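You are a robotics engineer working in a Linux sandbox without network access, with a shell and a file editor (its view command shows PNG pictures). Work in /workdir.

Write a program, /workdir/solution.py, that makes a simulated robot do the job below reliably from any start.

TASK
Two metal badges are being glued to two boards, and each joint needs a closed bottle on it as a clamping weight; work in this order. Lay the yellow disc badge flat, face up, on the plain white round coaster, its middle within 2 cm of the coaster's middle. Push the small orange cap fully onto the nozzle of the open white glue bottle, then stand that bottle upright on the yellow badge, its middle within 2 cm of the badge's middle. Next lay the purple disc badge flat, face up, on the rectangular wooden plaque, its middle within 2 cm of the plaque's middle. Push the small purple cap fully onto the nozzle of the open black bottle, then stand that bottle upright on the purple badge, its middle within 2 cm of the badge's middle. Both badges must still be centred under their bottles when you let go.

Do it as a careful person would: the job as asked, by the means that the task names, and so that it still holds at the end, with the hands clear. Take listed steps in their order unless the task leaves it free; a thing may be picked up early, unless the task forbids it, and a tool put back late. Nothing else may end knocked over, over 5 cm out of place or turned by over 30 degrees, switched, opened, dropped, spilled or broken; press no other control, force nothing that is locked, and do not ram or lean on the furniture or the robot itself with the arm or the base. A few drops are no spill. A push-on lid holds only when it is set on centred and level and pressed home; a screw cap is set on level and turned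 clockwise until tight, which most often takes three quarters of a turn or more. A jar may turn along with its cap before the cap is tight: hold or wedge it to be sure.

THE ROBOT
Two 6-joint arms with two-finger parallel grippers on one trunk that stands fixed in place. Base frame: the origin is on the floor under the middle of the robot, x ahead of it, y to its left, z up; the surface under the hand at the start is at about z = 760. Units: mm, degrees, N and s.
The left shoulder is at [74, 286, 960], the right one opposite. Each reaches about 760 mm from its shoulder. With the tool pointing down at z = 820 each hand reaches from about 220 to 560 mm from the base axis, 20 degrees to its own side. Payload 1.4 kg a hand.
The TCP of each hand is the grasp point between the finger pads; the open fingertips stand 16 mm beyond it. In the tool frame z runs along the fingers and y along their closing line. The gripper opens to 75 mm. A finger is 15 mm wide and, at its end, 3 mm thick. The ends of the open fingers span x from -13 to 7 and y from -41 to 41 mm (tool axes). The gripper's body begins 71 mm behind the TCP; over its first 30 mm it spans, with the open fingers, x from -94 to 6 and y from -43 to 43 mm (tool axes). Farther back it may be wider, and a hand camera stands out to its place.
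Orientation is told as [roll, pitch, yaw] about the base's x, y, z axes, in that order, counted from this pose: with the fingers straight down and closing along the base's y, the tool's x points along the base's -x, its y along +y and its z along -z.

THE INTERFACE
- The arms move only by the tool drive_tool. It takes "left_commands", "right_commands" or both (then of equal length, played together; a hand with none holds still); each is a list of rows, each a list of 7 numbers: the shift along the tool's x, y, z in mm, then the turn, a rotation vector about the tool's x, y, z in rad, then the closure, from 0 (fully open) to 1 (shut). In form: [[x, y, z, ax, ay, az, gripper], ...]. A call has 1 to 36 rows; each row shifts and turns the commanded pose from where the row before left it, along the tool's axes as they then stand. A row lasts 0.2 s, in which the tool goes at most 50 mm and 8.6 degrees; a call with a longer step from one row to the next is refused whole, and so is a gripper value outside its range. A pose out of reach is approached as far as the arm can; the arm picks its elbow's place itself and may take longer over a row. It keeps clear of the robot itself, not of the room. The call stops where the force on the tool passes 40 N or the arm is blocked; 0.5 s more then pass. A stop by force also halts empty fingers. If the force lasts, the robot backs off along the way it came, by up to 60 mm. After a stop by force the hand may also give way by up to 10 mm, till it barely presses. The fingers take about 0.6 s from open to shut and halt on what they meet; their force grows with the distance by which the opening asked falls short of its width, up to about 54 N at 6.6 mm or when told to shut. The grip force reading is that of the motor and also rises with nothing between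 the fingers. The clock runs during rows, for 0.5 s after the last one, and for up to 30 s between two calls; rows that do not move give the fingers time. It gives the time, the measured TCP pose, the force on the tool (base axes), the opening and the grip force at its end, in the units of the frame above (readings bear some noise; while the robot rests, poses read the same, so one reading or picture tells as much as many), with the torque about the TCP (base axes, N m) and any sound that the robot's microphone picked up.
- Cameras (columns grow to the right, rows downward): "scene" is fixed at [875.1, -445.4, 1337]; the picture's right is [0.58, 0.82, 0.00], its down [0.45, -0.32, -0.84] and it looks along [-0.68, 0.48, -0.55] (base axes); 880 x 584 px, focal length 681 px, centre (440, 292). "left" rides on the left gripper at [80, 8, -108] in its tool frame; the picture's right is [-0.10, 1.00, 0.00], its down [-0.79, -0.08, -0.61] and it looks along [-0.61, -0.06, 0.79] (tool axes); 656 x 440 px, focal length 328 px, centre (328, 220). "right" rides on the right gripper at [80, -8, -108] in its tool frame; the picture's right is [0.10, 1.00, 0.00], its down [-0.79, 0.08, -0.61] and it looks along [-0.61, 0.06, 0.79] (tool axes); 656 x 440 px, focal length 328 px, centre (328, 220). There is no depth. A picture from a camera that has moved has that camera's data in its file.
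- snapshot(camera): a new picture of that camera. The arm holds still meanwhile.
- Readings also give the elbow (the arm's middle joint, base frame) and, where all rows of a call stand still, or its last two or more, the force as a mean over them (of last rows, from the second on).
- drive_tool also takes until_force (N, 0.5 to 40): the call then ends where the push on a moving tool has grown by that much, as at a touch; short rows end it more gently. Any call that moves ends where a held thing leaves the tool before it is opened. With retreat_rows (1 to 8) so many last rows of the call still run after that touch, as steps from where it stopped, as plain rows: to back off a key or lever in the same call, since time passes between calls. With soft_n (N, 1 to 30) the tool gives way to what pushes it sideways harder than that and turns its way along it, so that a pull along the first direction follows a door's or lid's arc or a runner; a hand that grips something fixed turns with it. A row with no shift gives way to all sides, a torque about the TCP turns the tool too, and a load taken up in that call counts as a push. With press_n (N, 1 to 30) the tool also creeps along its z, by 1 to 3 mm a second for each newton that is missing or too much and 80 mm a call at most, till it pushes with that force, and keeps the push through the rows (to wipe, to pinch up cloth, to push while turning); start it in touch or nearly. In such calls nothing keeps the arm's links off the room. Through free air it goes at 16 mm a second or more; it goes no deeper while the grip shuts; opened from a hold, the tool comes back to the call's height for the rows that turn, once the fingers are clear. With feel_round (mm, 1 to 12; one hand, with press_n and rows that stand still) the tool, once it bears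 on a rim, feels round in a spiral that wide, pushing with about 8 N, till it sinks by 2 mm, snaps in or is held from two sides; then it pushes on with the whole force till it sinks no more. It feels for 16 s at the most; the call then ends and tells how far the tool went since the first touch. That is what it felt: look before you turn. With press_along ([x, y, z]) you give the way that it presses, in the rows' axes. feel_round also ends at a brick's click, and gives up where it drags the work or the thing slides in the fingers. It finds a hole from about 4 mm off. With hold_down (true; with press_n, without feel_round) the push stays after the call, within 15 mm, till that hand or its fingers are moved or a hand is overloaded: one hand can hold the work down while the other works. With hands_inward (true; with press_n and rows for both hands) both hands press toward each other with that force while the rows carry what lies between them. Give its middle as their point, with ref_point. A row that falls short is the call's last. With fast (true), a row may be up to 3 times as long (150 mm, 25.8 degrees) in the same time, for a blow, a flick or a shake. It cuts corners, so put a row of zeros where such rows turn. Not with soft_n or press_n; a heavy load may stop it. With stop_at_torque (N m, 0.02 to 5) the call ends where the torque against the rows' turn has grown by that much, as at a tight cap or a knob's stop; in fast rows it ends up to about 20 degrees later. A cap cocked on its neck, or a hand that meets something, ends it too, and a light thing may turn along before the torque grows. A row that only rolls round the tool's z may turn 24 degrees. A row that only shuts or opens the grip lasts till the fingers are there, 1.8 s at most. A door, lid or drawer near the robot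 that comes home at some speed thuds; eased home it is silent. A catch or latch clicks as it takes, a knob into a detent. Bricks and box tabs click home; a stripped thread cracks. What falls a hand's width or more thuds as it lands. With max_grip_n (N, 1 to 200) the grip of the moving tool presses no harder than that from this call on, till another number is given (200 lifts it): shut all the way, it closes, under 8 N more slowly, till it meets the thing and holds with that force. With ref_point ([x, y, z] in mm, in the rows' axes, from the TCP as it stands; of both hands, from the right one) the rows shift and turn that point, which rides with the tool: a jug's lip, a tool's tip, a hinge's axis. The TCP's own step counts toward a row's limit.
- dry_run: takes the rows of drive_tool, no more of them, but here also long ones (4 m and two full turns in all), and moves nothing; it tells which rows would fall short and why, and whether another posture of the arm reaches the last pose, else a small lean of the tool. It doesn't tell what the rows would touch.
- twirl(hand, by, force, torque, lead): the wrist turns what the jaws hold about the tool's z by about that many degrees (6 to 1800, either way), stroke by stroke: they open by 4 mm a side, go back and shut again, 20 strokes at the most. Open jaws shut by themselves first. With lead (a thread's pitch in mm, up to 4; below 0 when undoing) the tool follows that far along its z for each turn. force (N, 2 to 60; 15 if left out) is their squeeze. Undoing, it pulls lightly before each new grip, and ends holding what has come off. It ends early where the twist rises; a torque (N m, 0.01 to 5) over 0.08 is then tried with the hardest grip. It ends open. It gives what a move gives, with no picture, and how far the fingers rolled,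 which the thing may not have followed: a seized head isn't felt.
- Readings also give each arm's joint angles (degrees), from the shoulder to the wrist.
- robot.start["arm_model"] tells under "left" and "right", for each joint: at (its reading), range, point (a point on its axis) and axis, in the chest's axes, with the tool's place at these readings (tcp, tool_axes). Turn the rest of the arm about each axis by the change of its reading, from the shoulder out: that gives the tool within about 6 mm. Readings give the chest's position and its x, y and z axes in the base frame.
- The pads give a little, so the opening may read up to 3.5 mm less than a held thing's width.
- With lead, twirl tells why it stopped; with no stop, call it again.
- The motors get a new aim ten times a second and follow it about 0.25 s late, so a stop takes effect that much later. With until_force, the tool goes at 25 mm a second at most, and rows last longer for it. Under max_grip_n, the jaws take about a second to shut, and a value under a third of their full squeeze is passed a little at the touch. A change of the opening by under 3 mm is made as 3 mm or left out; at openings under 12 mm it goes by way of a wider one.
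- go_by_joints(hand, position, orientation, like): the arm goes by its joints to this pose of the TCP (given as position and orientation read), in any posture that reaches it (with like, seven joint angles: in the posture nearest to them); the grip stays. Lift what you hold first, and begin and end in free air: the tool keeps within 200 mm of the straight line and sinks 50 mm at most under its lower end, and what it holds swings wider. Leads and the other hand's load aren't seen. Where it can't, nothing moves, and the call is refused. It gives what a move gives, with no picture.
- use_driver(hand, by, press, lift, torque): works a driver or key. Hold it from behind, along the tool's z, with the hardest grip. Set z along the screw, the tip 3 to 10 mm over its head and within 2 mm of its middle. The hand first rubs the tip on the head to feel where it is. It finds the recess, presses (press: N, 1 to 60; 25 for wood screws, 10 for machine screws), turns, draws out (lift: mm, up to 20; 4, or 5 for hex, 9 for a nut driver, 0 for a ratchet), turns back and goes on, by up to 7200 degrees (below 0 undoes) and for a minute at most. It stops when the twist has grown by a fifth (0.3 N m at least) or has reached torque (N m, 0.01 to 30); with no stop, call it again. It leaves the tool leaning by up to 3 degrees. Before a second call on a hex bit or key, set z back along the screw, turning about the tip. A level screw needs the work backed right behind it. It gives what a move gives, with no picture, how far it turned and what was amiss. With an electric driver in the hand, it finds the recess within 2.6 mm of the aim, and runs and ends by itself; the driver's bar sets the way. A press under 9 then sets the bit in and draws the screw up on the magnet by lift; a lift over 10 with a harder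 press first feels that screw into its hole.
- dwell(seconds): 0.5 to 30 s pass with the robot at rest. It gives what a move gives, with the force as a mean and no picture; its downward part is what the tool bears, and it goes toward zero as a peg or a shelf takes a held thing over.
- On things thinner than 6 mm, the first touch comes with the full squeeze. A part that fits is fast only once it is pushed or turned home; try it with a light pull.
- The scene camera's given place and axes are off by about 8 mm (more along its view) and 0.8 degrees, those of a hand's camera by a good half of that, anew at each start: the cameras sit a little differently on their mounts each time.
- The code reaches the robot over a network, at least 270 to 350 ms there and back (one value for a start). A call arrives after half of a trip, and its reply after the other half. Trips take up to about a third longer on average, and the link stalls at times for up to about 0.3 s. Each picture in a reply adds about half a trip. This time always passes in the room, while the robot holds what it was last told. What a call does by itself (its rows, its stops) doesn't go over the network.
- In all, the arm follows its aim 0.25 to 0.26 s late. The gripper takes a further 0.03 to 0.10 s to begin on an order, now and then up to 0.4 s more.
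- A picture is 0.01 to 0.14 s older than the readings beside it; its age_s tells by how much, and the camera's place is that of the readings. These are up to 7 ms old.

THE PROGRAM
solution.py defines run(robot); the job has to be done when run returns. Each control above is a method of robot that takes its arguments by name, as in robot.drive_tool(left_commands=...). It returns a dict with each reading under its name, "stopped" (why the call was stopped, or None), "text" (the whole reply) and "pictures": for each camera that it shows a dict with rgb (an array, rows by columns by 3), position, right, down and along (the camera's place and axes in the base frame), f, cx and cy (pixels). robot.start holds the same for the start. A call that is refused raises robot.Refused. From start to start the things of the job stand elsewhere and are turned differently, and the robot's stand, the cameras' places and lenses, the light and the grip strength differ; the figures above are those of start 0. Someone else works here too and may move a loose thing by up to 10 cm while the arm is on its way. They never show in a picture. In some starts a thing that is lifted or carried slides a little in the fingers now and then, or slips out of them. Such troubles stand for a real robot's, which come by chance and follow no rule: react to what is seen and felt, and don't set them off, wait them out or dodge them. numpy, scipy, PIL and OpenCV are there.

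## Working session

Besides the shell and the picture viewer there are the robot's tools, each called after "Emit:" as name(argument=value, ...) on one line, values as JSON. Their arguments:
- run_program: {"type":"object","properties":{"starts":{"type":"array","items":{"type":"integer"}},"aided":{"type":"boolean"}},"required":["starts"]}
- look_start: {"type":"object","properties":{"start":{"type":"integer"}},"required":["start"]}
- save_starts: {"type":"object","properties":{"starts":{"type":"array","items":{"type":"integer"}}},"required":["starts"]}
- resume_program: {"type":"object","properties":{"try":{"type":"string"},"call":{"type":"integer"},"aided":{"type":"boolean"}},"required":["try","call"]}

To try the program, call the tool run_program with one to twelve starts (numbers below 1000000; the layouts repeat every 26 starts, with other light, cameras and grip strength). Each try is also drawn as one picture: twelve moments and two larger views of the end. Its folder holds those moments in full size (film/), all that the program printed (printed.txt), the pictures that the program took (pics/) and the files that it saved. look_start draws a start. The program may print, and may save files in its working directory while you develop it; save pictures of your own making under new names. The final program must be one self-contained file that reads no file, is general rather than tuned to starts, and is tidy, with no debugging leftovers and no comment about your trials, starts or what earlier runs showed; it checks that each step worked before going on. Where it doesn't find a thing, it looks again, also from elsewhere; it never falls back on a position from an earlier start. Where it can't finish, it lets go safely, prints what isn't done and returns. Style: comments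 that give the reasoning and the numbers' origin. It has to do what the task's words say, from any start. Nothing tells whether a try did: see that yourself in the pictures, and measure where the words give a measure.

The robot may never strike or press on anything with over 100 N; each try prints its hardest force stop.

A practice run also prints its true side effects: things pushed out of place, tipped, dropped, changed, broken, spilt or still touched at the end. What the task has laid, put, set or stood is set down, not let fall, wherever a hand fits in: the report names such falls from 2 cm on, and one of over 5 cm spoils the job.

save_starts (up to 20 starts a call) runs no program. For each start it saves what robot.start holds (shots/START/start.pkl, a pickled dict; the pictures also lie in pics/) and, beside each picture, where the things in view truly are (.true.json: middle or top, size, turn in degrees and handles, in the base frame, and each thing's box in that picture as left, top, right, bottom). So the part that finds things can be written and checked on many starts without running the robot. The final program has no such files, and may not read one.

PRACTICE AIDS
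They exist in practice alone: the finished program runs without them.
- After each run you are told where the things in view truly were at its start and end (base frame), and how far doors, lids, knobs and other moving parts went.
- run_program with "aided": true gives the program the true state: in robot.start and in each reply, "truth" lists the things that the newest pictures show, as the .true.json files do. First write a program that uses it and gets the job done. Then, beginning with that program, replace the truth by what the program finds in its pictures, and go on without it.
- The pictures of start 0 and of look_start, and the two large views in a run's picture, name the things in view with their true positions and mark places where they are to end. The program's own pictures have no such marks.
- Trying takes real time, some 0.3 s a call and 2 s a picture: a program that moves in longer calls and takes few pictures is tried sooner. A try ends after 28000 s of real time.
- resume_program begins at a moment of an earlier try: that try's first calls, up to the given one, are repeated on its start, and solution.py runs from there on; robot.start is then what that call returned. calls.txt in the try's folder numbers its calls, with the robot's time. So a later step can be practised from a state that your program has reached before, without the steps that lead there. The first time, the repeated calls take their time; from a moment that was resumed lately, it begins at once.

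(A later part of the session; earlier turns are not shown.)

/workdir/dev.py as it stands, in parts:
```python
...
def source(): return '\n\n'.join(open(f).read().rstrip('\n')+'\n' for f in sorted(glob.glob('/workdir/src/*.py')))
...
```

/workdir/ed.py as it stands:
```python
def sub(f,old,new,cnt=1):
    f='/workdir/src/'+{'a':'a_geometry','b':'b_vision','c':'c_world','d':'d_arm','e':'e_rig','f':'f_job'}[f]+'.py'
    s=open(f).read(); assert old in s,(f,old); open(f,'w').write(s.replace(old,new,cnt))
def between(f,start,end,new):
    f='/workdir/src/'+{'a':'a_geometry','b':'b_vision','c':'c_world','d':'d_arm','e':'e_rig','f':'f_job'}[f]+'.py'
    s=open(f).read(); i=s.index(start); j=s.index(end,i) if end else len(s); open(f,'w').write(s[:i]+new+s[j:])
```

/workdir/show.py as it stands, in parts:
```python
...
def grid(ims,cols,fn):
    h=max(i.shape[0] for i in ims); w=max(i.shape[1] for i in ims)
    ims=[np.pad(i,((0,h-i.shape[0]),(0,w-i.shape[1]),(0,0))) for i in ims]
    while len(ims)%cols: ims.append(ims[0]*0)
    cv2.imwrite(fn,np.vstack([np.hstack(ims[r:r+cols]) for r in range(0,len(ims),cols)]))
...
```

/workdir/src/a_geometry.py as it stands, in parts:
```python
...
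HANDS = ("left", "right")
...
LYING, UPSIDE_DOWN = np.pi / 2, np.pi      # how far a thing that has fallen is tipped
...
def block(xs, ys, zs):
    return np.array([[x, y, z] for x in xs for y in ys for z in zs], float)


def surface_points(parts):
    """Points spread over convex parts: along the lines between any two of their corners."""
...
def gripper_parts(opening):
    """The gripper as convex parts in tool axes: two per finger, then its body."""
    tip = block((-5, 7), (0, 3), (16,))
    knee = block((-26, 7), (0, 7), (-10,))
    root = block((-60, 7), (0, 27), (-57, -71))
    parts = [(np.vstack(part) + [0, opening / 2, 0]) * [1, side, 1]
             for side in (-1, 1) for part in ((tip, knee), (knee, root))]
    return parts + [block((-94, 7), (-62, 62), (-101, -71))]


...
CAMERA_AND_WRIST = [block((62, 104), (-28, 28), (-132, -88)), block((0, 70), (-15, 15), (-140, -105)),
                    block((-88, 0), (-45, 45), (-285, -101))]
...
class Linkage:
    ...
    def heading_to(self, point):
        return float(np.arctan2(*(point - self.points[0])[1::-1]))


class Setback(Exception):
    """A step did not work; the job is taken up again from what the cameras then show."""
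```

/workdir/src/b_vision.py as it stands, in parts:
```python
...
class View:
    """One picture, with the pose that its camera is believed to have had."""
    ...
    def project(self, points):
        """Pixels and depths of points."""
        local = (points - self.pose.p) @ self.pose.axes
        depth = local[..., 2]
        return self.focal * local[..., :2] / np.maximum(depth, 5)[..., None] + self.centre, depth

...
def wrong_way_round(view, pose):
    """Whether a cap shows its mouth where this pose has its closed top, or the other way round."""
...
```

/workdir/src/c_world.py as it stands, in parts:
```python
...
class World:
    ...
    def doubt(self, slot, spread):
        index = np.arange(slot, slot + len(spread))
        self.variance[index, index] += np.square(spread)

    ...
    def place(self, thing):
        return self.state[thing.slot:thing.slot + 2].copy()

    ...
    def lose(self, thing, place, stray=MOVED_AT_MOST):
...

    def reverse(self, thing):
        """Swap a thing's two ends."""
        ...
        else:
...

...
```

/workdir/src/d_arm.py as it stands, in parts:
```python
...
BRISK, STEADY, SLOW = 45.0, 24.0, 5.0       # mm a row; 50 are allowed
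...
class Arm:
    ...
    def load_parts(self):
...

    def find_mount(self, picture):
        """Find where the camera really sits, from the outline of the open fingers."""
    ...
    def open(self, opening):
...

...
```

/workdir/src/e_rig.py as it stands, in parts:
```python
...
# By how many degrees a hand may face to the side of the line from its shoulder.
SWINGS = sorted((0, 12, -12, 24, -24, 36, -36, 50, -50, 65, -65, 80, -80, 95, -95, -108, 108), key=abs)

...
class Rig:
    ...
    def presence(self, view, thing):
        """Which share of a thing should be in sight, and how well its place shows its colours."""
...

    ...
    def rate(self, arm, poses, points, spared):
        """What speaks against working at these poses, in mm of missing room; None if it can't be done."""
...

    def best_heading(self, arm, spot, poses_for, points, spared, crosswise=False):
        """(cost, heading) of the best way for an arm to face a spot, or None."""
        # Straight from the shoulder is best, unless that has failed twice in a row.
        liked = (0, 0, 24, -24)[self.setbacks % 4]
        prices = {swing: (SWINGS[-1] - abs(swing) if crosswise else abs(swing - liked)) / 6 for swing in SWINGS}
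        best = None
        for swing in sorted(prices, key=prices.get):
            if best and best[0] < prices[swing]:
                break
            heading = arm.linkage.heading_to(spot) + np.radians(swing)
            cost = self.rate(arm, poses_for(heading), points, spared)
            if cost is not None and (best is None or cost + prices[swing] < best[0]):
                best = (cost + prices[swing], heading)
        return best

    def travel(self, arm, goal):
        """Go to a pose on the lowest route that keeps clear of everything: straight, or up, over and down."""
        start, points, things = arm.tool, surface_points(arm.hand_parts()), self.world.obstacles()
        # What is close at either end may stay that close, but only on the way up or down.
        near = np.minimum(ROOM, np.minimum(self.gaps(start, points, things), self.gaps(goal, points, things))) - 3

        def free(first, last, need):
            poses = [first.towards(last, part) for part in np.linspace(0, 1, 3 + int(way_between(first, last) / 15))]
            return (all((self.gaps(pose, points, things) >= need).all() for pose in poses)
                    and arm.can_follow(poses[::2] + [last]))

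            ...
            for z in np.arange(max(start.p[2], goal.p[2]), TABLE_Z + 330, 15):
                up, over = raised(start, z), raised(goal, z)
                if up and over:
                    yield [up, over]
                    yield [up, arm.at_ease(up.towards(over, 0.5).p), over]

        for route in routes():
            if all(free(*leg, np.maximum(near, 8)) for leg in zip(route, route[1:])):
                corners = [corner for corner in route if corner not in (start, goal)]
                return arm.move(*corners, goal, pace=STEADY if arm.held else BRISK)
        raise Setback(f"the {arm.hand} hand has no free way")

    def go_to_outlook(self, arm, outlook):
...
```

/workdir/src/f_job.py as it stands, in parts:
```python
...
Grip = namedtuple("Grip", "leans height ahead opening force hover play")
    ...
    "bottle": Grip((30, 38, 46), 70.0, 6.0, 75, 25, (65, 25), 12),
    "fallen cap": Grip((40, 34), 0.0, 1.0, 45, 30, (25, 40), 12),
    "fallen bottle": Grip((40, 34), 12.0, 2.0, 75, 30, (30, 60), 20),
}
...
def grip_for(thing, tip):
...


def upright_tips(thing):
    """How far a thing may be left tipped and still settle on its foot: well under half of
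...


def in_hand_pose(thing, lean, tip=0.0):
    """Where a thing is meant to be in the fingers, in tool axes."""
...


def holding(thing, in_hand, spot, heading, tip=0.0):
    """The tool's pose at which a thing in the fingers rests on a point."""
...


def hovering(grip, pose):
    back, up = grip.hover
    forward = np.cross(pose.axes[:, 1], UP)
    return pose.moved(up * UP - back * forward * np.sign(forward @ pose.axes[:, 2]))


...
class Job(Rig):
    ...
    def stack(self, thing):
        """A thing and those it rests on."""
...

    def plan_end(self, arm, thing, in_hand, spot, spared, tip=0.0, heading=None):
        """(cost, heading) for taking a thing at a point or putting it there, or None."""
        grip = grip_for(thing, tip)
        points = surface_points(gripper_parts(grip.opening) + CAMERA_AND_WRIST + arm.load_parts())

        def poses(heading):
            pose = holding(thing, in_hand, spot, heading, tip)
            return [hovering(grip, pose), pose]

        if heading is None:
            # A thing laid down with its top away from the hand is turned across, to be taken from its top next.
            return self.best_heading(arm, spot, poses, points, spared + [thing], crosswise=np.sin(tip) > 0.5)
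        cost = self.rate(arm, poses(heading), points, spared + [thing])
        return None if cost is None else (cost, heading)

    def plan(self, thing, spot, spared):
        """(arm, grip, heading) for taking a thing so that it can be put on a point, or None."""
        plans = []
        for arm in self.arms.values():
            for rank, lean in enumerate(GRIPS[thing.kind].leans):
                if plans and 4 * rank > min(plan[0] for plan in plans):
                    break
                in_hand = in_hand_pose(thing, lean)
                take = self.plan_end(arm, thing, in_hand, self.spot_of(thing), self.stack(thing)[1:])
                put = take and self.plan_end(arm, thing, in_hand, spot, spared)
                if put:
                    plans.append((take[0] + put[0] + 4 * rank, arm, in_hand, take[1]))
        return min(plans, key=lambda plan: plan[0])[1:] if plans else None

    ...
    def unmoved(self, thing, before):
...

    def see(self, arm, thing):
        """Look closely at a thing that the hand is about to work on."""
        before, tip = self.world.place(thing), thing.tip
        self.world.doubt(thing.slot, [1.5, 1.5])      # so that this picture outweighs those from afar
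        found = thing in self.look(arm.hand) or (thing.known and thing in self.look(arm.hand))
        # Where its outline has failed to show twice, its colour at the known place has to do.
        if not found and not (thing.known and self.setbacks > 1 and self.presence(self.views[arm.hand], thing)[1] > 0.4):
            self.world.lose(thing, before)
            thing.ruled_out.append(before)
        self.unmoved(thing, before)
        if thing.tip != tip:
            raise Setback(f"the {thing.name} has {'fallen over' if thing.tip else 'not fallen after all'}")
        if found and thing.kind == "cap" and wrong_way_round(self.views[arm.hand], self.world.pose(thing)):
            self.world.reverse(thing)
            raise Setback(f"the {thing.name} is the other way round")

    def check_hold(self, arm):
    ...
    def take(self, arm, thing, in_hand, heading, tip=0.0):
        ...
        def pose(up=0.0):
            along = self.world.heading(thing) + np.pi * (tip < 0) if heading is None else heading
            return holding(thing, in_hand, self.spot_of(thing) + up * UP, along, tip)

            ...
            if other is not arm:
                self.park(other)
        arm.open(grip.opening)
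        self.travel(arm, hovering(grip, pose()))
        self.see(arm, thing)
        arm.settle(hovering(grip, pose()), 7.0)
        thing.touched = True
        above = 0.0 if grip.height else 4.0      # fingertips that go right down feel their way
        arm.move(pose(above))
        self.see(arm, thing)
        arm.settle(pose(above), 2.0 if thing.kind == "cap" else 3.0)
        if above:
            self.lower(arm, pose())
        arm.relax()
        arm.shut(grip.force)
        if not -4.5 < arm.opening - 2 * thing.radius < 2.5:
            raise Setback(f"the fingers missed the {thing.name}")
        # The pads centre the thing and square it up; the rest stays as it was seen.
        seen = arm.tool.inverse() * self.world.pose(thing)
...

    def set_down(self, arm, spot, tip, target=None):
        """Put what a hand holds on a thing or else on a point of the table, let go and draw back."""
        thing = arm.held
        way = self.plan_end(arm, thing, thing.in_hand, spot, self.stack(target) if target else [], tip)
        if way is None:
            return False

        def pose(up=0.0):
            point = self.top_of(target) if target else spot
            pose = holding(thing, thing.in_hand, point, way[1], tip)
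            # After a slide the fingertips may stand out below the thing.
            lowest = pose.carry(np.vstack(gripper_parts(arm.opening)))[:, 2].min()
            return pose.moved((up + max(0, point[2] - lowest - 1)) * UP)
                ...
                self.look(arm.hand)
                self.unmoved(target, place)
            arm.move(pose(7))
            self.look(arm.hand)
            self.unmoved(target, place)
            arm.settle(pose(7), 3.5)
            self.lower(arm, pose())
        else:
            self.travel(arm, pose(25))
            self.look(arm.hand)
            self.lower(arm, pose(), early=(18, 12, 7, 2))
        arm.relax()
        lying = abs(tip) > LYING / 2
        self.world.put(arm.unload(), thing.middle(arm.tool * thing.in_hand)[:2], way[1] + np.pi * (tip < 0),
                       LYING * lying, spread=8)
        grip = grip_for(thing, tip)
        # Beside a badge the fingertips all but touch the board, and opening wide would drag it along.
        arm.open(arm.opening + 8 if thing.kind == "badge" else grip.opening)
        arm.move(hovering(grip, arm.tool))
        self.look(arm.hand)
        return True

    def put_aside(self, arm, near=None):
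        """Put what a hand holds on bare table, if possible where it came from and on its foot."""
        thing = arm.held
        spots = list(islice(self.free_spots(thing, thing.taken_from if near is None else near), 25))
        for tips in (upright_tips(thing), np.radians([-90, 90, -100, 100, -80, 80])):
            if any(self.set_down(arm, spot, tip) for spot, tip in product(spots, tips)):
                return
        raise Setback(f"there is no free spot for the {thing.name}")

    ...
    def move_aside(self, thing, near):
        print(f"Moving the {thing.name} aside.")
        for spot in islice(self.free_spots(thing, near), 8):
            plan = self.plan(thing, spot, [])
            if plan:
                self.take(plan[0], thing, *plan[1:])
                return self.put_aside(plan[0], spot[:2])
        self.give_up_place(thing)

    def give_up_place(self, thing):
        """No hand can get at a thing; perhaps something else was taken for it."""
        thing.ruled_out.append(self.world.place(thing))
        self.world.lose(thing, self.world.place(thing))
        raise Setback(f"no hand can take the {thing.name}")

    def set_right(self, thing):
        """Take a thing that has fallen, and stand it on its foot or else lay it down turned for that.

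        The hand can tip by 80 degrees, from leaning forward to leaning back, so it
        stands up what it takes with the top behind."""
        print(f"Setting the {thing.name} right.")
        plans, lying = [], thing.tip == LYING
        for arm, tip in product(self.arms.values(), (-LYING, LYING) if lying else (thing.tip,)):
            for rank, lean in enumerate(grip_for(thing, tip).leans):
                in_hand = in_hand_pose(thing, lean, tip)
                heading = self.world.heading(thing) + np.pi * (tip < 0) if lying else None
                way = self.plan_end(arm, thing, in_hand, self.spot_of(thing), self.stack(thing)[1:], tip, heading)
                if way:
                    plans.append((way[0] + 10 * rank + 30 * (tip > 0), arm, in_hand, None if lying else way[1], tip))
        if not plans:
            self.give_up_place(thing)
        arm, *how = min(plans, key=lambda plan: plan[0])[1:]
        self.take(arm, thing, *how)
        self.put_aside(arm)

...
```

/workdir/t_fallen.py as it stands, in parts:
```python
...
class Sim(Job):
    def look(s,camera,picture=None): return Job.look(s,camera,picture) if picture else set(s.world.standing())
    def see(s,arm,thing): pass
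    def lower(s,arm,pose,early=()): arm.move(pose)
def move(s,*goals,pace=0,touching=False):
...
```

View /workdir/pics/v.png

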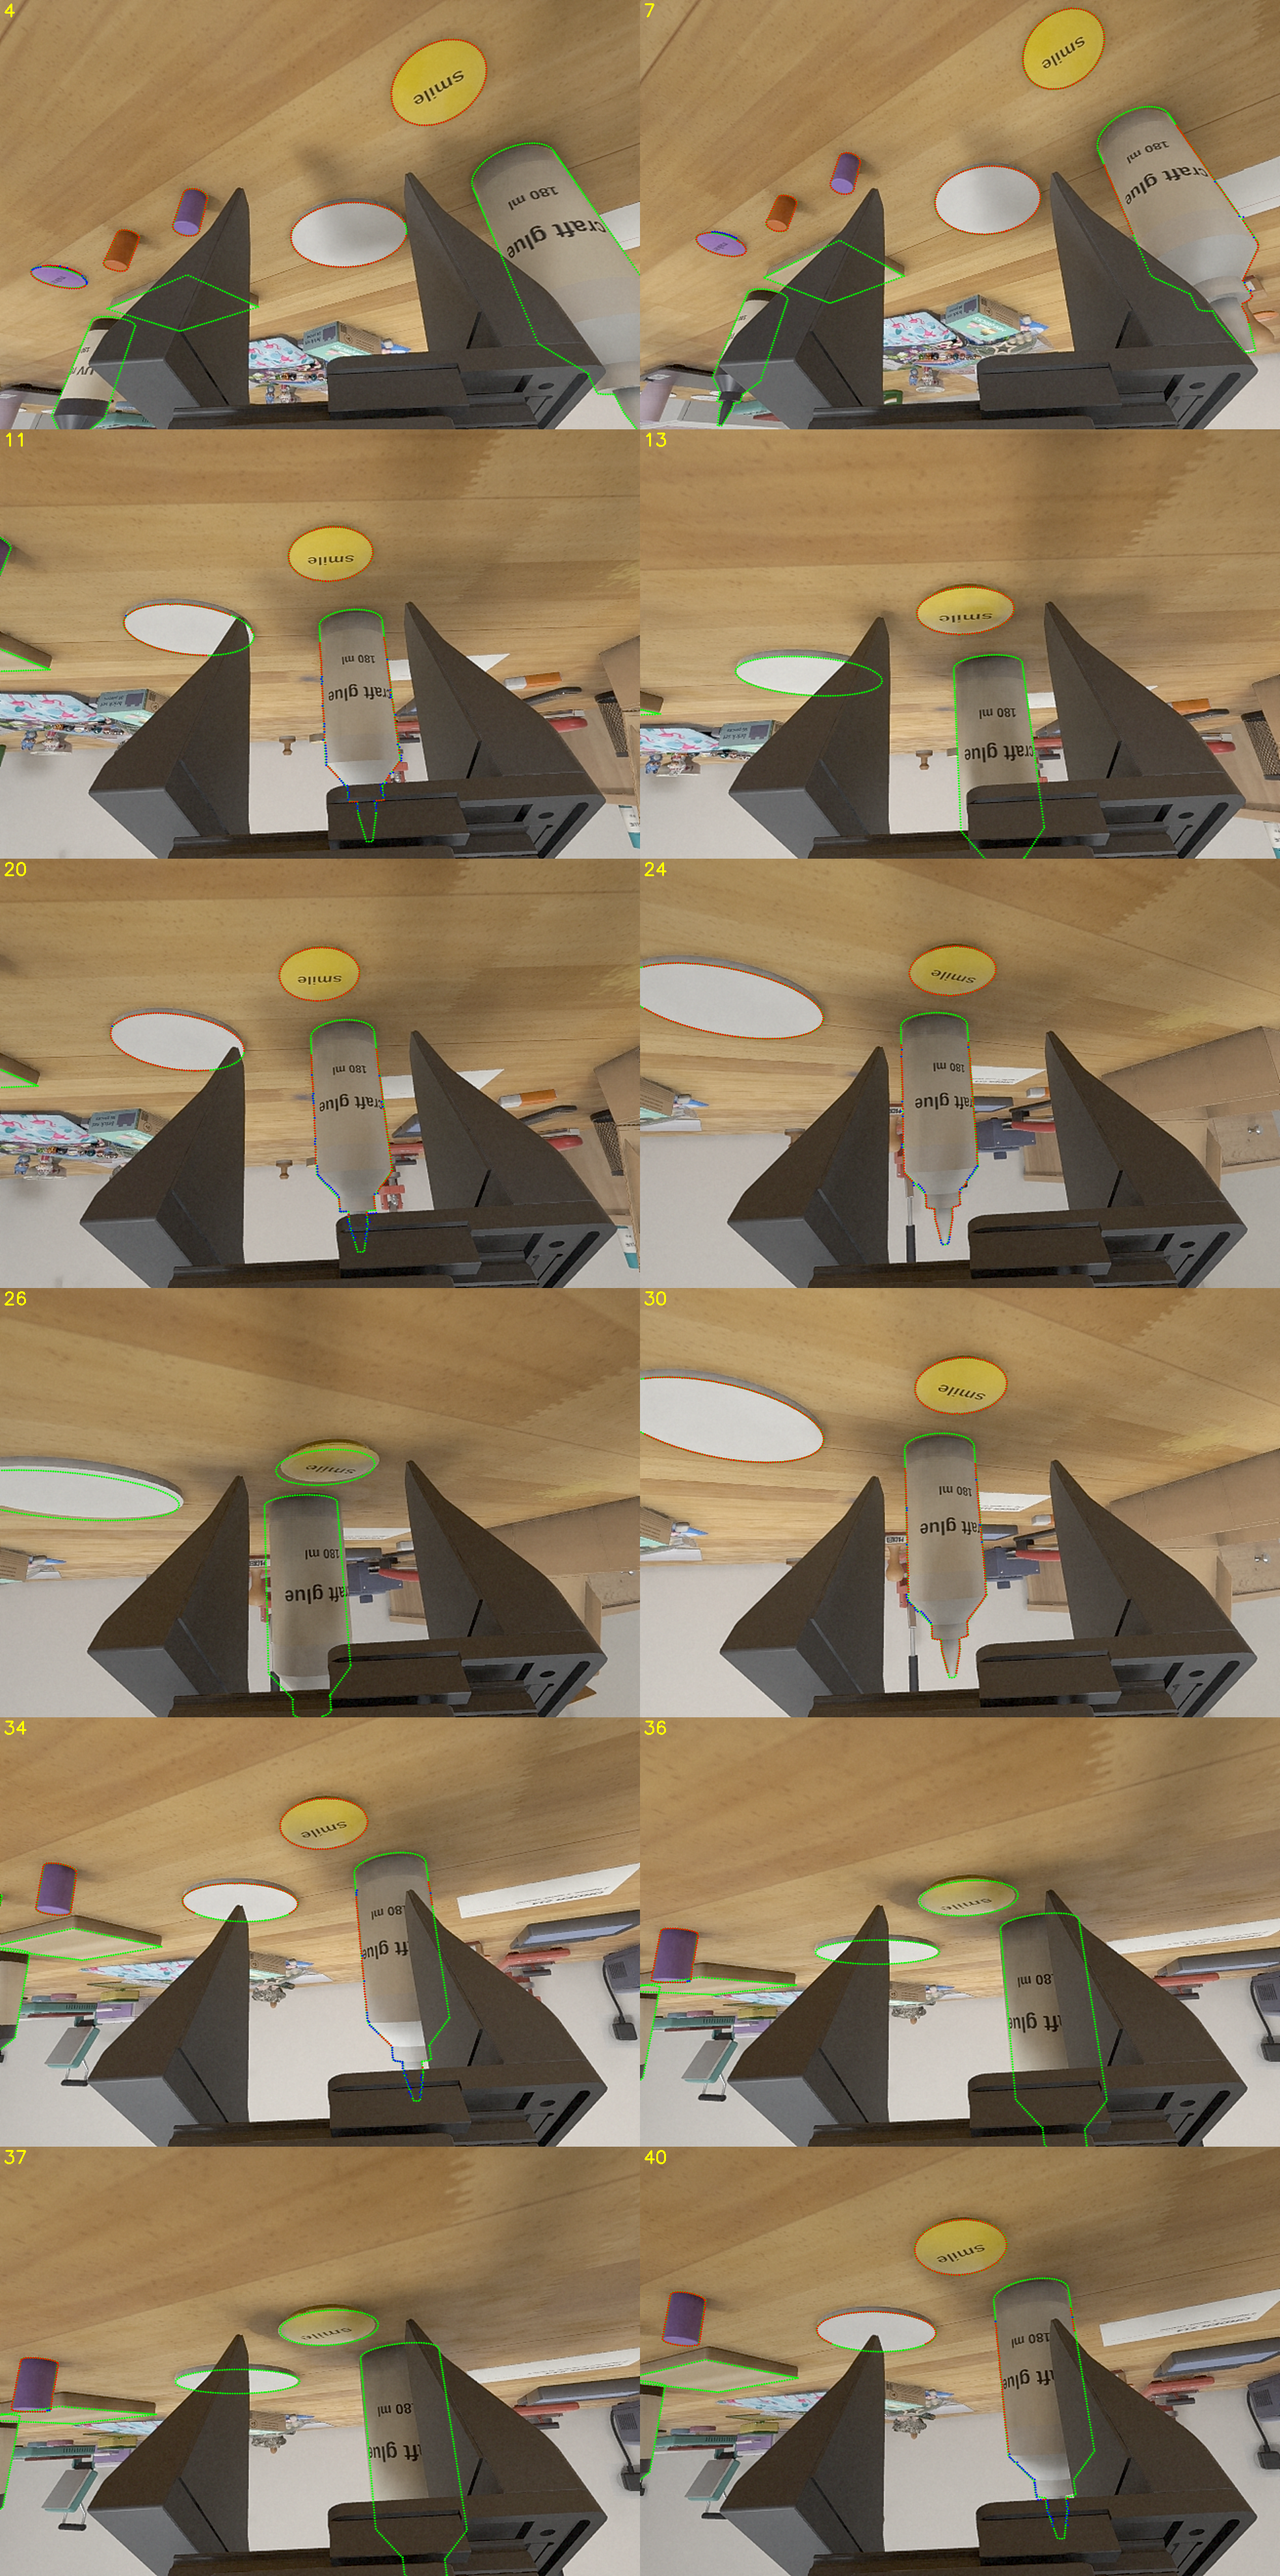

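```bash
cd /workdir; python3 replay.py 19:110 4 11 13 14 2>&1 | sed -n 1,40p | cut -c1-240
```

```text
  0 LOOK scene  err [ 0.4 -1.2  6.1  0.3  0.2 -0. ] wbe[494.3 300.6] bbe[ 500.3 -159.2] ocp[397.6  38.9] pcp[396.4 118.9] ybe[405.2 218.8] pbe[399.  -70.8] cr[495.6 180. ] pe[498.  -19.8] 
  0 LOOK left  err [-1.   0.5 -0.4  1.   3.2  2.7] wbe[498.6 299.2] ocp[400.7  38.7] pcp[399.9 118.5] ybe[409.1 218.5] pbe[401.5 -71.2] cr[499.4 179.1] pe[500.8 -20.7] 
  0 LOOK right  err [ 1.4  1.5  0.6 -1.1 -2.1 -1.7] wbe[497.5 298.8](0.83) bbe[ 501.7 -160.6] pcp[399.2 118. ] ybe[408.  217.7] pbe[401.3 -71.9] cr[498.2 178.7] pe[500.4 -21.2] 
Bringing the yellow badge to the coaster.
  1 r t5 n10 take/park/go_to_outlook/travel/move tcp [ 286.3 -404.6 1019.1] miss [-0.2  1.  -0.9] [0.1 0.3 0.1] F [-3.1  2.3 -2. ] w 74.9
  2 l t6 n1 take/open tcp [ 309.5  245.2 1014.9] went [ 0.1  0.3 -0. ] F [-0.1  0.  -0.1] w 70.0
  3 l t9 n7 take/travel/move tcp [397.3 223.  823.1] miss [-0.6  0.5  1.5] [0.4 0.1 0.3] F [0.3 0.5 1.2] w 70.0
  4 LOOK left take/see err [-3.7  3.5 -4.6  0.8  3.8  2.9] ocp[399.3  39. ] pcp[398.3 118.8] ybe[407.2 218.6] pbe[400.6 -71. ] cr[497.8 179.6] 
  5 l t11 n4 take/move tcp [404.6 219.5 781.2] miss [-1.5  0.4  0.6] [0.3 0.2 0.1] F [-0.1  0.4  1.7] w 70.0
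  6 LOOK left take/see err [-4.7  5.2 -4.9  0.8  3.9  3.1] ocp[398.2  39.5] pcp[397.  119.3] ybe[437.5 310.2] cr[496.5 180.2] 
Setback: the yellow badge has been moved.
  7 l t13 n1 recover/open tcp [404.2 221.1 782.1] went [ 0.   0.1 -1.1] F [0.1 0.  2.1] w 74.9
  8 l t15 n4 recover/move tcp [403.4 222.2 820.3] miss [-0.8  1.2 -1.8] [0.2 0.2 0.1] F [-0.5 -0.4 -2.9] w 74.9
  9 LOOK left recover err [-5.4  4.2 -5.5  0.8  3.9  3. ] ocp[398.   39.6] pcp[396.8 119.2] ybe[437.3 310.2] pbe[399.4 -70.4] cr[496.3 180.2] 
 10 LOOK scene recover err [-0.9 -1.2  6.3  0.3  0.2 -0.2] wbe[495.4 300.5] bbe[ 500.  -159.3] ocp[397.8  39.5] pcp[396.9 119.2] pbe[399.  -70.5] cr[496.3 180.1] pe[498.1 -19.7] 
Bringing the yellow badge to the coaster.
 11 l t18 n1 take/open tcp [403.4 221.6 821.3] went [ 1.1 -0.1  1.6] F [-0.2  0.2 -2. ] w 70.0
 12 l t22 n12 take/travel/move tcp [420.2 309.6 820.1] miss [ 0.7 -0.2 -1.1] [ 0.1  0.1 -0.1] F [-0.5 -0.2  2.8] w 70.0
 13 LOOK left take/see err [ -6.4  -0.2 -10.7  -1.3   3.9   2.4] wbe[493.6 301.1] ybe[436.1 311.3] cr[494.8 180.9] 
 14 l t24 n4 take/move tcp [426.2 310.1 780.5] miss [-2.  -1.   0.3] [-0.   0.7 -0.1] F [-4.  -0.8  1.8] w 70.0
 15 LOOK left take/see err [ -6.8   0.1 -11.7  -1.3   3.8   2.4]  
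 16 LOOK left take/see err [ -6.8   0.1 -11.7  -1.3   3.8   2.4]  
Setback: the yellow badge is not where it was.
 17 l t28 n1 recover/open tcp [426.5 310.1 780.1] went [ 0.3 -0.3 -0.4] F [-3.  -0.6  2. ] w 74.9
 18 l t29 n4 recover/move tcp [425.  309.4 820.5] miss [-1.5 -0.7  0.4] [-0.   0.2 -0.1] F [-0.5 -0.3 -3.5] w 74.9
 19 LOOK left recover err [ -6.7  -0.  -11.5  -1.3   3.9   2.4] wbe[493.6 301.1] ybe[436.1 311.3] cr[494.7 181. ] 
 20 LOOK scene recover err [-1.6 -0.7  6.6  0.3  0.2 -0.1] wbe[493.6 301.1] bbe[ 498.8 -158.6] ocp[396.3  40. ] pcp[395.3 119.9] ybe[436.1 311.3] pbe[397.6 -69.9] cr[494.7 180.9] pe[496.7 -19. ] 
Bringing the yellow badge to the coaster.
 21 l t33 n1 take/open tcp [424.9 308.9 819.9] went [ 0.3 -0.4 -0.3] F [ 1.4  0.1 -2.5] w 70.0
 22 l t34 n3 take/travel/move tcp [417.7 312.  820.1] miss [-0.4  1.2 -1.1] [-0.1  0.2  0.2] F [ 4.1 -1.   0.5] w 70.0
 23 LOOK left take/see err [ -6.8  -1.  -11.5  -1.4   3.9   2.2] wbe[493.3 301.4](0.85) ybe[435.8 311.7] cr[494.5 181.2] 
 24 l t37 n4 take/move tcp [427.5 311.2 779.1] miss [-0.4 -0.3 -1.1] [-0.   0.5 -0.4] F [-2.2 -0.5  2.8] w 70.0
 25 LOOK left take/see err [ -7.7  -0.1 -10.9  -1.3   4.3   2.3] ybe[433.9 311.9] 
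 26 l t40 n3 take/lower/move tcp [428.9 312.  775.5] miss [2.9 0.3 1.3] [ 0.1 -0.7 -0. ] F [-2.3  0.3  8.8] w 70.0
 27 l t41 n1 take/lower/move tcp [429.1 312.5 775.7] miss [3.1 0.9 3.4] [-0.  -0.6 -0. ] F [-4.6 -0.4  5.9] w 70.0
 28 l t42 n2 take/relax tcp [429.5 311.7 776.5] went [ 0.3 -0.9  0.9] F [0.1 0.8 0.7] w 70.0
 29 l t46 n3 take/shut tcp [429.5 311.7 776.4] went [-0.   0.  -0.1] F [0.4 0.1 0.9] w 37.1
 30 l t48 n4 take/move tcp [428.8 312.5 798.3] miss [-0.7  0.8 -0.2] [-0.   0.1  0. ] F [-0.4 -0.3 -2.4] w 37.1
 31 LOOK left take err [ -7.5   0.4 -11.4  -1.3   4.1   2.3] cr[493.4 181.6]  fit [ 0.  -1.6  0.5] sup 0.95 seen 0.73 slid False total 0.0
 32 LOOK scene  err [-2.6 -0.3  6.8  0.3  0.2 -0.1] wbe[492.2 301.7] bbe[ 497.6 -158.1] ocp[395.1  40.4] pcp[394.  120.4] pbe[396.3 -69.5] cr[493.4 181.4] pe[495.4 -18.4] 
```

View /workdir/pics/v.png

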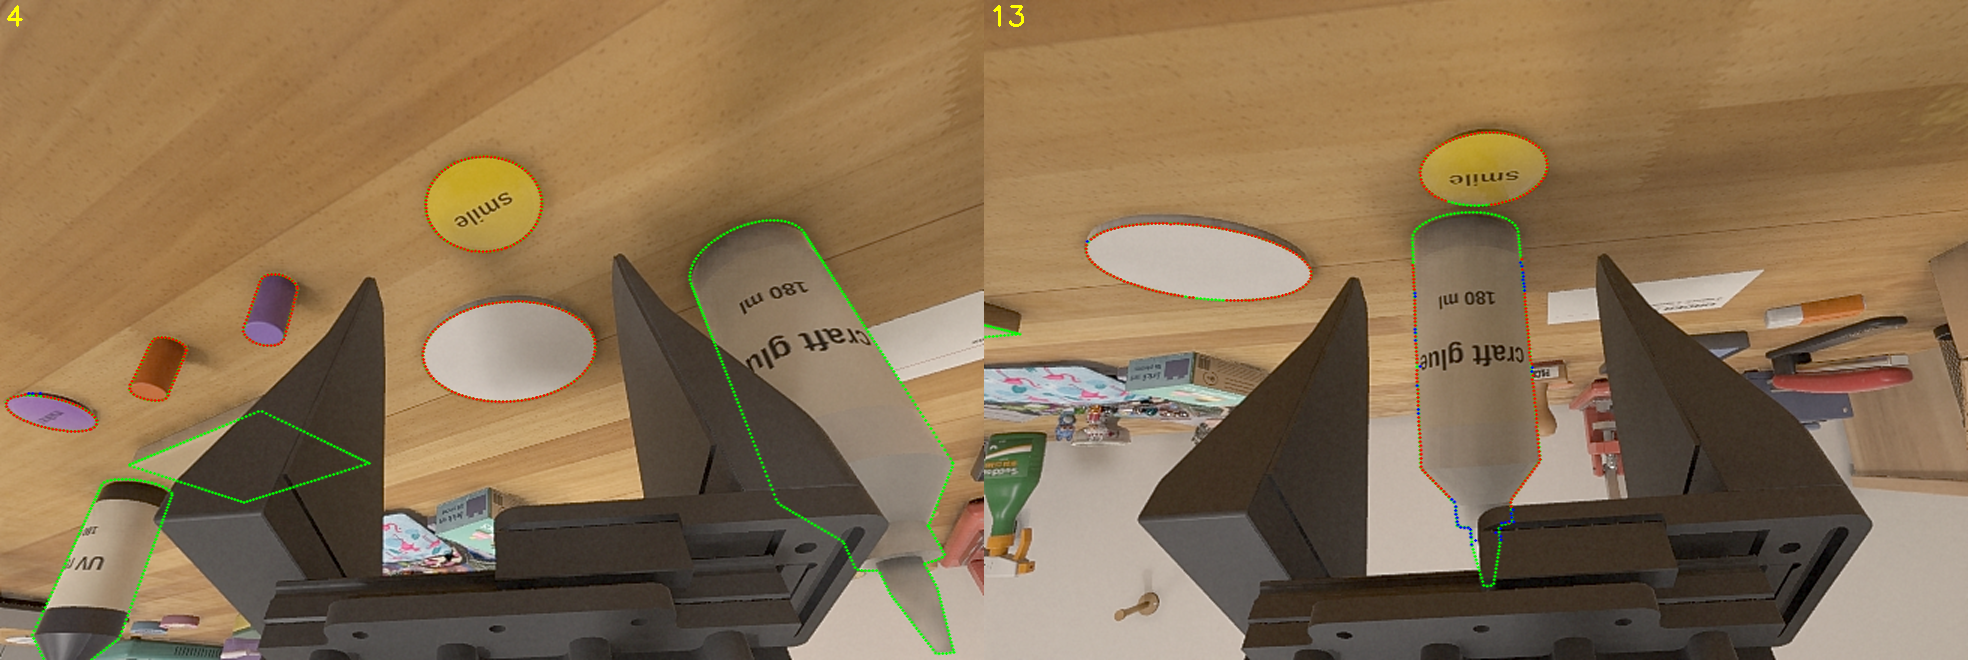

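```bash
cd /workdir; cat ed.py; cat > t_rack.py <<'E'
from dev import *
exec(source()); from show import grid
class Fake:
    def __init__(s,st): s.start=st
ims=[]
for i in (3,7):
    st=pickle.load(open(f'shots/{i}/start.pkl','rb')); J=Job(Fake(st))
    for h in HANDS:
        a=J.arms[h]; p=st['pictures'][h]; a.find_mount(p); v=View(p,a.mount)
        im=cv2.resize((255*(p['rgb'][:,:,::-1]/255)**.6).astype(np.uint8),None,fx=1.5,fy=1.5)
        for z,c in ((-71,(0,255,0)),(-64,(0,255,255)),(-57,(0,0,255))):
            u=v.project(np.array([[7,y,z] for y in np.arange(-62,63,4.)]))[0]
            for q in u: cv2.circle(im,tuple(int(x) for x in (q+.5)*1.5),2,c,-1)
        ims.append(im[300:])
grid(ims,2,'pics/v.png')
E
python3 t_rack.py
```

```text
def sub(f,old,new,cnt=1):
    f='/workdir/src/'+{'a':'a_geometry','b':'b_vision','c':'c_world','d':'d_arm','e':'e_rig','f':'f_job'}[f]+'.py'
    s=open(f).read(); assert old in s,(f,old); open(f,'w').write(s.replace(old,new,cnt))
def between(f,start,end,new):
    f='/workdir/src/'+{'a':'a_geometry','b':'b_vision','c':'c_world','d':'d_arm','e':'e_rig','f':'f_job'}[f]+'.py'
    s=open(f).read(); i=s.index(start); j=s.index(end,i) if end else len(s); open(f,'w').write(s[:i]+new+s[j:])
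```

View /workdir/pics/v.png

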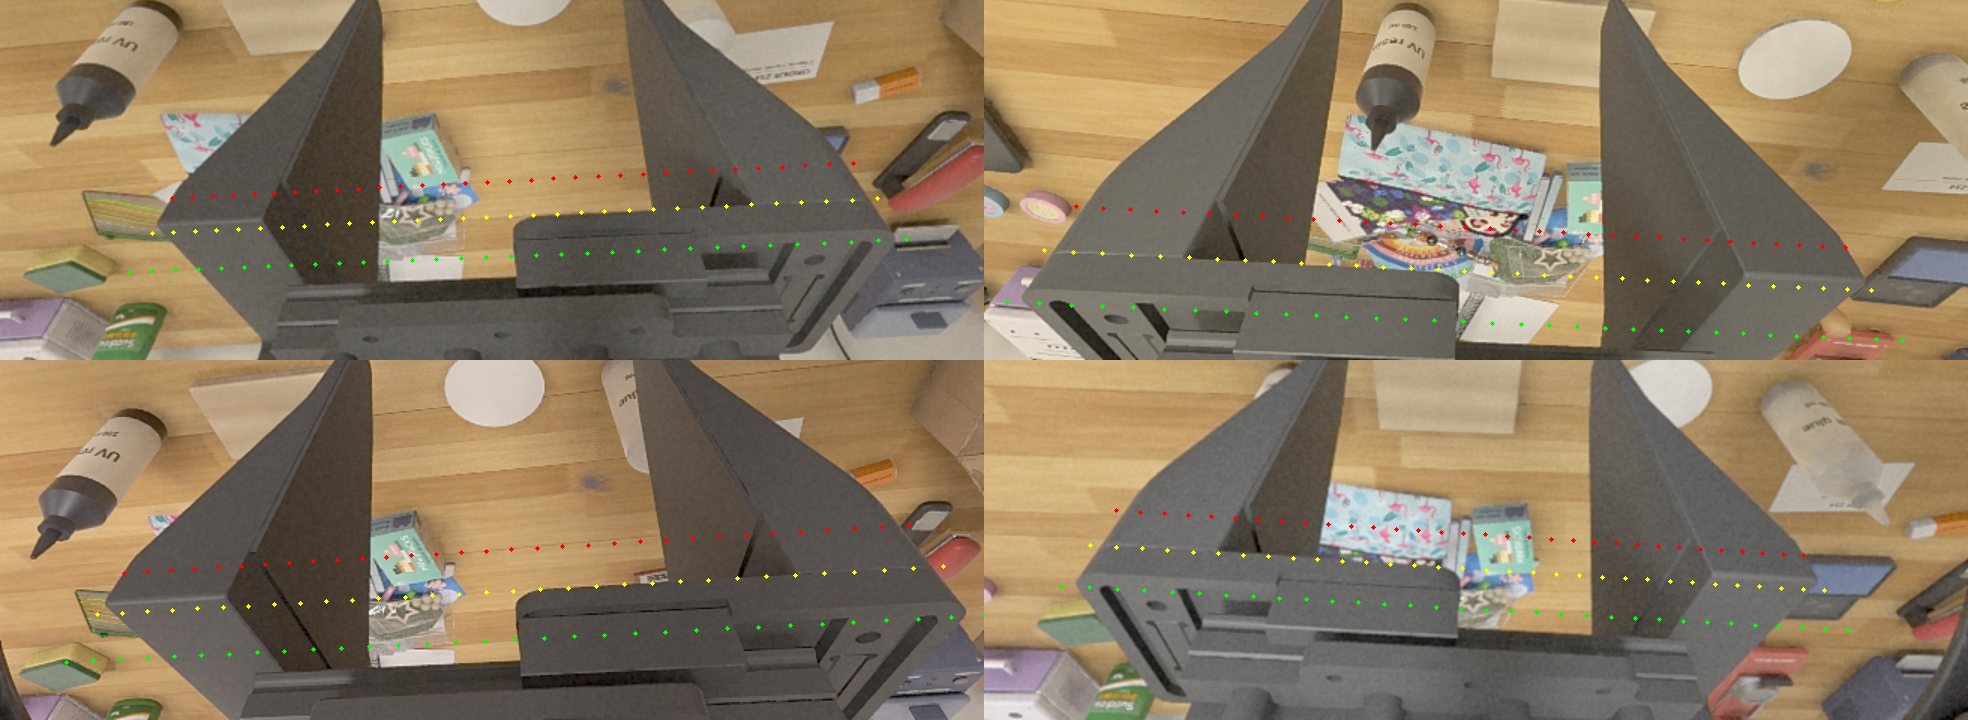

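```bash
cd /workdir; cp -r src src_v3; cat > /tmp/e.py <<'E'
import sys; sys.path.insert(0,'/workdir')
from ed import *
sub('a','''    """The gripper as convex parts in tool axes: two per finger, then its body."""''','''    """The gripper as convex parts in tool axes: two per finger, their slide, then its body."""''')
sub('a','''    return parts + [block((-94, 7), (-62, 62), (-101, -71))]''','''    return parts + [block((-60, 7), (-62, 62), (-71, -63)), block((-94, 7), (-62, 62), (-101, -71))]''')

# advisory second look
sub('f','''    def see(self, arm, thing):
        """Look closely at a thing that the hand is about to work on."""
        before, tip = self.world.place(thing), thing.tip
        self.world.doubt(thing.slot, [1.5, 1.5])      # so that this picture outweighs those from afar
        found = thing in self.look(arm.hand) or (thing.known and thing in self.look(arm.hand))
        # Where its outline has failed to show twice, its colour at the known place has to do.
        if not found and not (thing.known and self.setbacks > 1 and self.presence(self.views[arm.hand], thing)[1] > 0.4):
            self.world.lose(thing, before)
            thing.ruled_out.append(before)
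        self.unmoved(thing, before)
        if thing.tip != tip:
            raise Setback(f"the {thing.name} has {'fallen over' if thing.tip else 'not fallen after all'}")
        if found and thing.kind == "cap" and wrong_way_round(self.views[arm.hand], self.world.pose(thing)):
            self.world.reverse(thing)
            raise Setback(f"the {thing.name} is the other way round")
''','''    def glance(self, arm, thing):
        """Look at a thing that the hand is working on; it may be hidden, but must not have changed."""
        before, tip = self.world.place(thing), thing.tip
        self.world.doubt(thing.slot, [1.5, 1.5])      # so that this picture outweighs those from afar
        found = thing in self.look(arm.hand)
        self.unmoved(thing, before)
        if thing.tip != tip:
            raise Setback(f"the {thing.name} has {'fallen over' if thing.tip else 'not fallen after all'}")
        if found and thing.kind == "cap" and wrong_way_round(self.views[arm.hand], self.world.pose(thing)):
            self.world.reverse(thing)
            raise Setback(f"the {thing.name} is the other way round")
        return found

    def see(self, arm, thing):
        """Look closely at a thing that the hand is about to work on; it has to show."""
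        if self.glance(arm, thing) or self.glance(arm, thing):
            return
        # Where its outline has failed to show in other tries too, its colour at the known place has to do.
        if self.setbacks < 2 or self.presence(self.views[arm.hand], thing)[1] < 0.4:
            self.give_up_place(thing, "does not show where it should be")
''')
sub('f','''        arm.move(pose(above))
        self.see(arm, thing)
''','''        arm.move(pose(above))
        self.glance(arm, thing)
''')
sub('f','''    def give_up_place(self, thing):
        """No hand can get at a thing; perhaps something else was taken for it."""
        thing.ruled_out.append(self.world.place(thing))
        self.world.lose(thing, self.world.place(thing))
        raise Setback(f"no hand can take the {thing.name}")

''','')
sub('f','''    def glance(self, arm, thing):''','''    def give_up_place(self, thing, why):
        """Perhaps something else was taken for a thing; it is to be sought elsewhere first."""
        thing.ruled_out.append(self.world.place(thing))
        self.world.lose(thing, self.world.place(thing))
        raise Setback(f"the {thing.name} {why}")

    def glance(self, arm, thing):''')
sub('f','self.give_up_place(thing)','self.give_up_place(thing, "is where no hand can take it")',2)

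# routes
between('e','    def travel(self, arm, goal):','        start, points, things','''    def route(self, arm, goal):
        """The poses of the lowest clear route to a goal: straight, or up, over and down.  None if there is none."""
''')
sub('e','''                corners = [corner for corner in route if corner not in (start, goal)]
                return arm.move(*corners, goal, pace=STEADY if arm.held else BRISK)
        raise Setback(f"the {arm.hand} hand has no free way")
''','''                return [corner for corner in route if corner not in (start, goal)] + [goal]
        return None

    def travel(self, arm, goal):
        route = self.route(arm, goal)
        if route is None:
            raise Setback(f"the {arm.hand} hand has no free way")
        arm.move(*route, pace=STEADY if arm.held else BRISK)
''')
between('e','    def best_heading(','    def route(','''    def best_heading(self, arm, spot, cost_of):
        """(cost, heading) of the best way for an arm to face a spot, or None."""
        # Straight from the shoulder is best, unless that has failed twice in a row.
        liked = (0, 0, 24, -24)[self.setbacks % 4]
        best = None
        for price, swing in sorted((abs(swing - liked) / 6, swing) for swing in SWINGS):
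            if best and best[0] < price:
                break
            heading = arm.linkage.heading_to(spot) + np.radians(swing)
            cost = cost_of(heading)
            if cost is not None and (best is None or cost + price < best[0]):
                best = (cost + price, heading)
        return best

''')
sub('e','SWINGS = sorted((0, 12, -12, 24, -24, 36, -36, 50, -50, 65, -65, 80, -80, 95, -95, -108, 108), key=abs)','SWINGS = (0, 12, -12, 24, -24, 36, -36, 50, -50, 65, -65, 80, -80, 95, -95, 108, -108)')
between('f','    def plan_end(','    def plan(self','''    def plan_end(self, arm, thing, in_hand, spot, spared, tip=0.0, heading=None, suits=None):
        """(cost, heading) for taking a thing at a point or putting it there, or None.

        `suits` tells whether the thing may be left there with its top at some heading."""
        grip = grip_for(thing, tip)
        load = arm.load_parts() if in_hand is thing.in_hand else []
        points = surface_points(gripper_parts(grip.opening) + CAMERA_AND_WRIST + load)

        def cost_of(heading):
            pose = holding(thing, in_hand, spot, heading, tip)
            cost = self.rate(arm, [hovering(grip, pose), pose], points, spared + [thing])
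            return cost if cost is None or suits is None or suits(thing, spot, top_heading(heading, tip)) else None

        if heading is None:
            return self.best_heading(arm, spot, cost_of)
        cost = cost_of(heading)
        return None if cost is None else (cost, heading)

    def can_be_stood_up(self, thing, spot, heading):
        """Whether a hand could take a thing that lay there so that it can be tipped onto its foot."""
        in_hand = in_hand_pose(thing, grip_for(thing, LYING).leans[0], -LYING)
        return any(self.plan_end(arm, thing, in_hand, spot, [], -LYING, heading + np.pi) for arm in self.arms.values())

''')
sub('f','''def hovering(grip, pose):''','''def top_heading(heading, tip):
    """Where a thing's top points when the hand faces `heading`, or the other way round."""
    return heading + np.pi * (tip < 0)


def hovering(grip, pose):''')
sub('f','along = self.world.heading(thing) + np.pi * (tip < 0) if heading is None else heading','along = top_heading(self.world.heading(thing), tip) if heading is None else heading')
sub('f','way[1] + np.pi * (tip < 0),','top_heading(way[1], tip),')
sub('f','heading = self.world.heading(thing) + np.pi * (tip < 0) if lying else None','heading = top_heading(self.world.heading(thing), tip) if lying else None')
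sub('f','def set_down(self, arm, spot, tip, target=None):','def set_down(self, arm, spot, tip, target=None, suits=None):')
sub('f','self.stack(target) if target else [], tip)\n','self.stack(target) if target else [], tip, suits=suits)\n')
sub('f','''        else:
            self.travel(arm, pose(25))
            self.look(arm.hand)
            self.lower(arm, pose(), early=(18, 12, 7, 2))
''','''        elif self.route(arm, pose(25)):
            self.travel(arm, pose(25))
            self.look(arm.hand)
            self.lower(arm, pose(), early=(18, 12, 7, 2))
        else:
            return False
''')
sub('f','''        for tips in (upright_tips(thing), np.radians([-90, 90, -100, 100, -80, 80])):
            if any(self.set_down(arm, spot, tip) for spot, tip in product(spots, tips)):
''','''        lying = np.radians([-90, 90, -100, 100, -80, 80])
        for tips, suits in ((upright_tips(thing), None), (lying, self.can_be_stood_up), (lying, None)):
            if any(self.set_down(arm, spot, tip, suits=suits) for spot, tip in product(spots, tips)):
''')
sub('f','"fallen cap": Grip((40, 34),','"fallen cap": Grip((40, 34, 22, 10),')
sub('f','"fallen bottle": Grip((40, 34),','"fallen bottle": Grip((40, 34, 22, 10),')
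E
python3 /tmp/e.py; sed -i 's/def see(s,arm,thing): pass/def see(s,arm,thing): pass\n    def glance(s,arm,thing): pass/' t_fallen.py; (timeout 560 python3 t_fallen.py cap 1 14 > /tmp/c.txt 2>&1 & timeout 560 python3 t_fallen.py bottle 1 16 > /tmp/b.txt 2>&1; wait); cat /tmp/c.txt /tmp/b.txt | cut -c1-220
```

```text
OK  12 orange cap [494. -38.] tip 180 h 341 ['90@241', '0@307'] 11s
BAD 13 purple cap [ 488. -162.] tip 90 h 9 [' where no hand can take it', ' where no hand can take it', ' where no hand can take it', ' where no hand can take it'] 0s
BAD 11 purple cap [369.  52.] tip 90 h 48 [' left hand has no free way', ' left hand has no free way', ' left hand has no free way', ' left hand has no free way'] 10s
OK  20 orange cap [374. 198.] tip 90 h 174 ['0@254'] 3s
BAD 7 purple cap [392. -61.] tip 90 h 288 [' where no hand can take it', ' where no hand can take it', ' where no hand can take it', ' where no hand can take it'] 1s
OK  14 orange cap [429. 120.] tip 90 h 169 ['0@41'] 2s
OK  6 orange cap [440. 140.] tip 90 h 54 ['90@290', '0@343'] 11s
OK  18 orange cap [408. 227.] tip 180 h 242 ['90@128', '0@36'] 9s
BAD 1 purple cap [487. -49.] tip 90 h 64 [' where no hand can take it', ' where no hand can take it', ' where no hand can take it', ' where no hand can take it'] 0s
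OK  17 purple cap [397. -76.] tip 180 h 227 ['90@67', '0@67'] 9s
OK  4 orange cap [392.  58.] tip 90 h 291 ['0@335'] 1s
OK  11 orange cap [360. 106.] tip 90 h 92 ['0@39'] 1s
OK  4 purple cap [ 359. -117.] tip 90 h 302 ['90@255', '0@291'] 5s
OK  18 purple cap [358. -20.] tip 180 h 73 ['90@37', '0@37'] 4s
10 14
BAD 12 white bottle [626. 153.] tip 90 h 51 [' where no hand can take it', ' where no hand can take it', ' where no hand can take it', ' where no hand can take it'] 3s
OK  13 white bottle [436. 247.] tip 90 h 147 ['0@256'] 2s
OK  21 black bottle [ 535. -209.] tip 90 h 283 ['0@262'] 3s
OK  13 black bottle [ 346. -156.] tip 90 h 174 ['0@50'] 2s
OK  7 black bottle [ 500. -281.] tip 90 h 302 ['90@97', '0@254'] 5s
OK  14 black bottle [ 545. -188.] tip 90 h 295 ['0@87'] 3s
OK  14 black bottle [ 419. -109.] tip 90 h 169 ['0@221'] 2s
OK  20 white bottle [479. 120.] tip 90 h 289 ['90@307', '0@134'] 28s
OK  8 black bottle [ 397. -261.] tip 90 h 212 ['0@271'] 1s
OK  23 white bottle [538. 195.] tip 90 h 318 ['90@258', 't reach where it should go', '0@338'] 6s
OK  23 white bottle [442. 328.] tip 90 h 114 ['0@269'] 1s
OK  5 black bottle [ 328. -217.] tip 90 h 195 ['0@269'] 1s
BAD 3 black bottle [400. -83.] tip 90 h 135 [' where no hand can take it', ' where no hand can take it', ' where no hand can take it', ' where no hand can take it'] 1s
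OK  6 white bottle [410. 363.] tip 90 h 132 ['0@275'] 2s
OK  4 black bottle [ 445. -259.] tip 90 h 273 ['0@271'] 2s
OK  8 white bottle [556. 246.] tip 90 h 27 ['90@83', '0@96'] 16s
14 16
```

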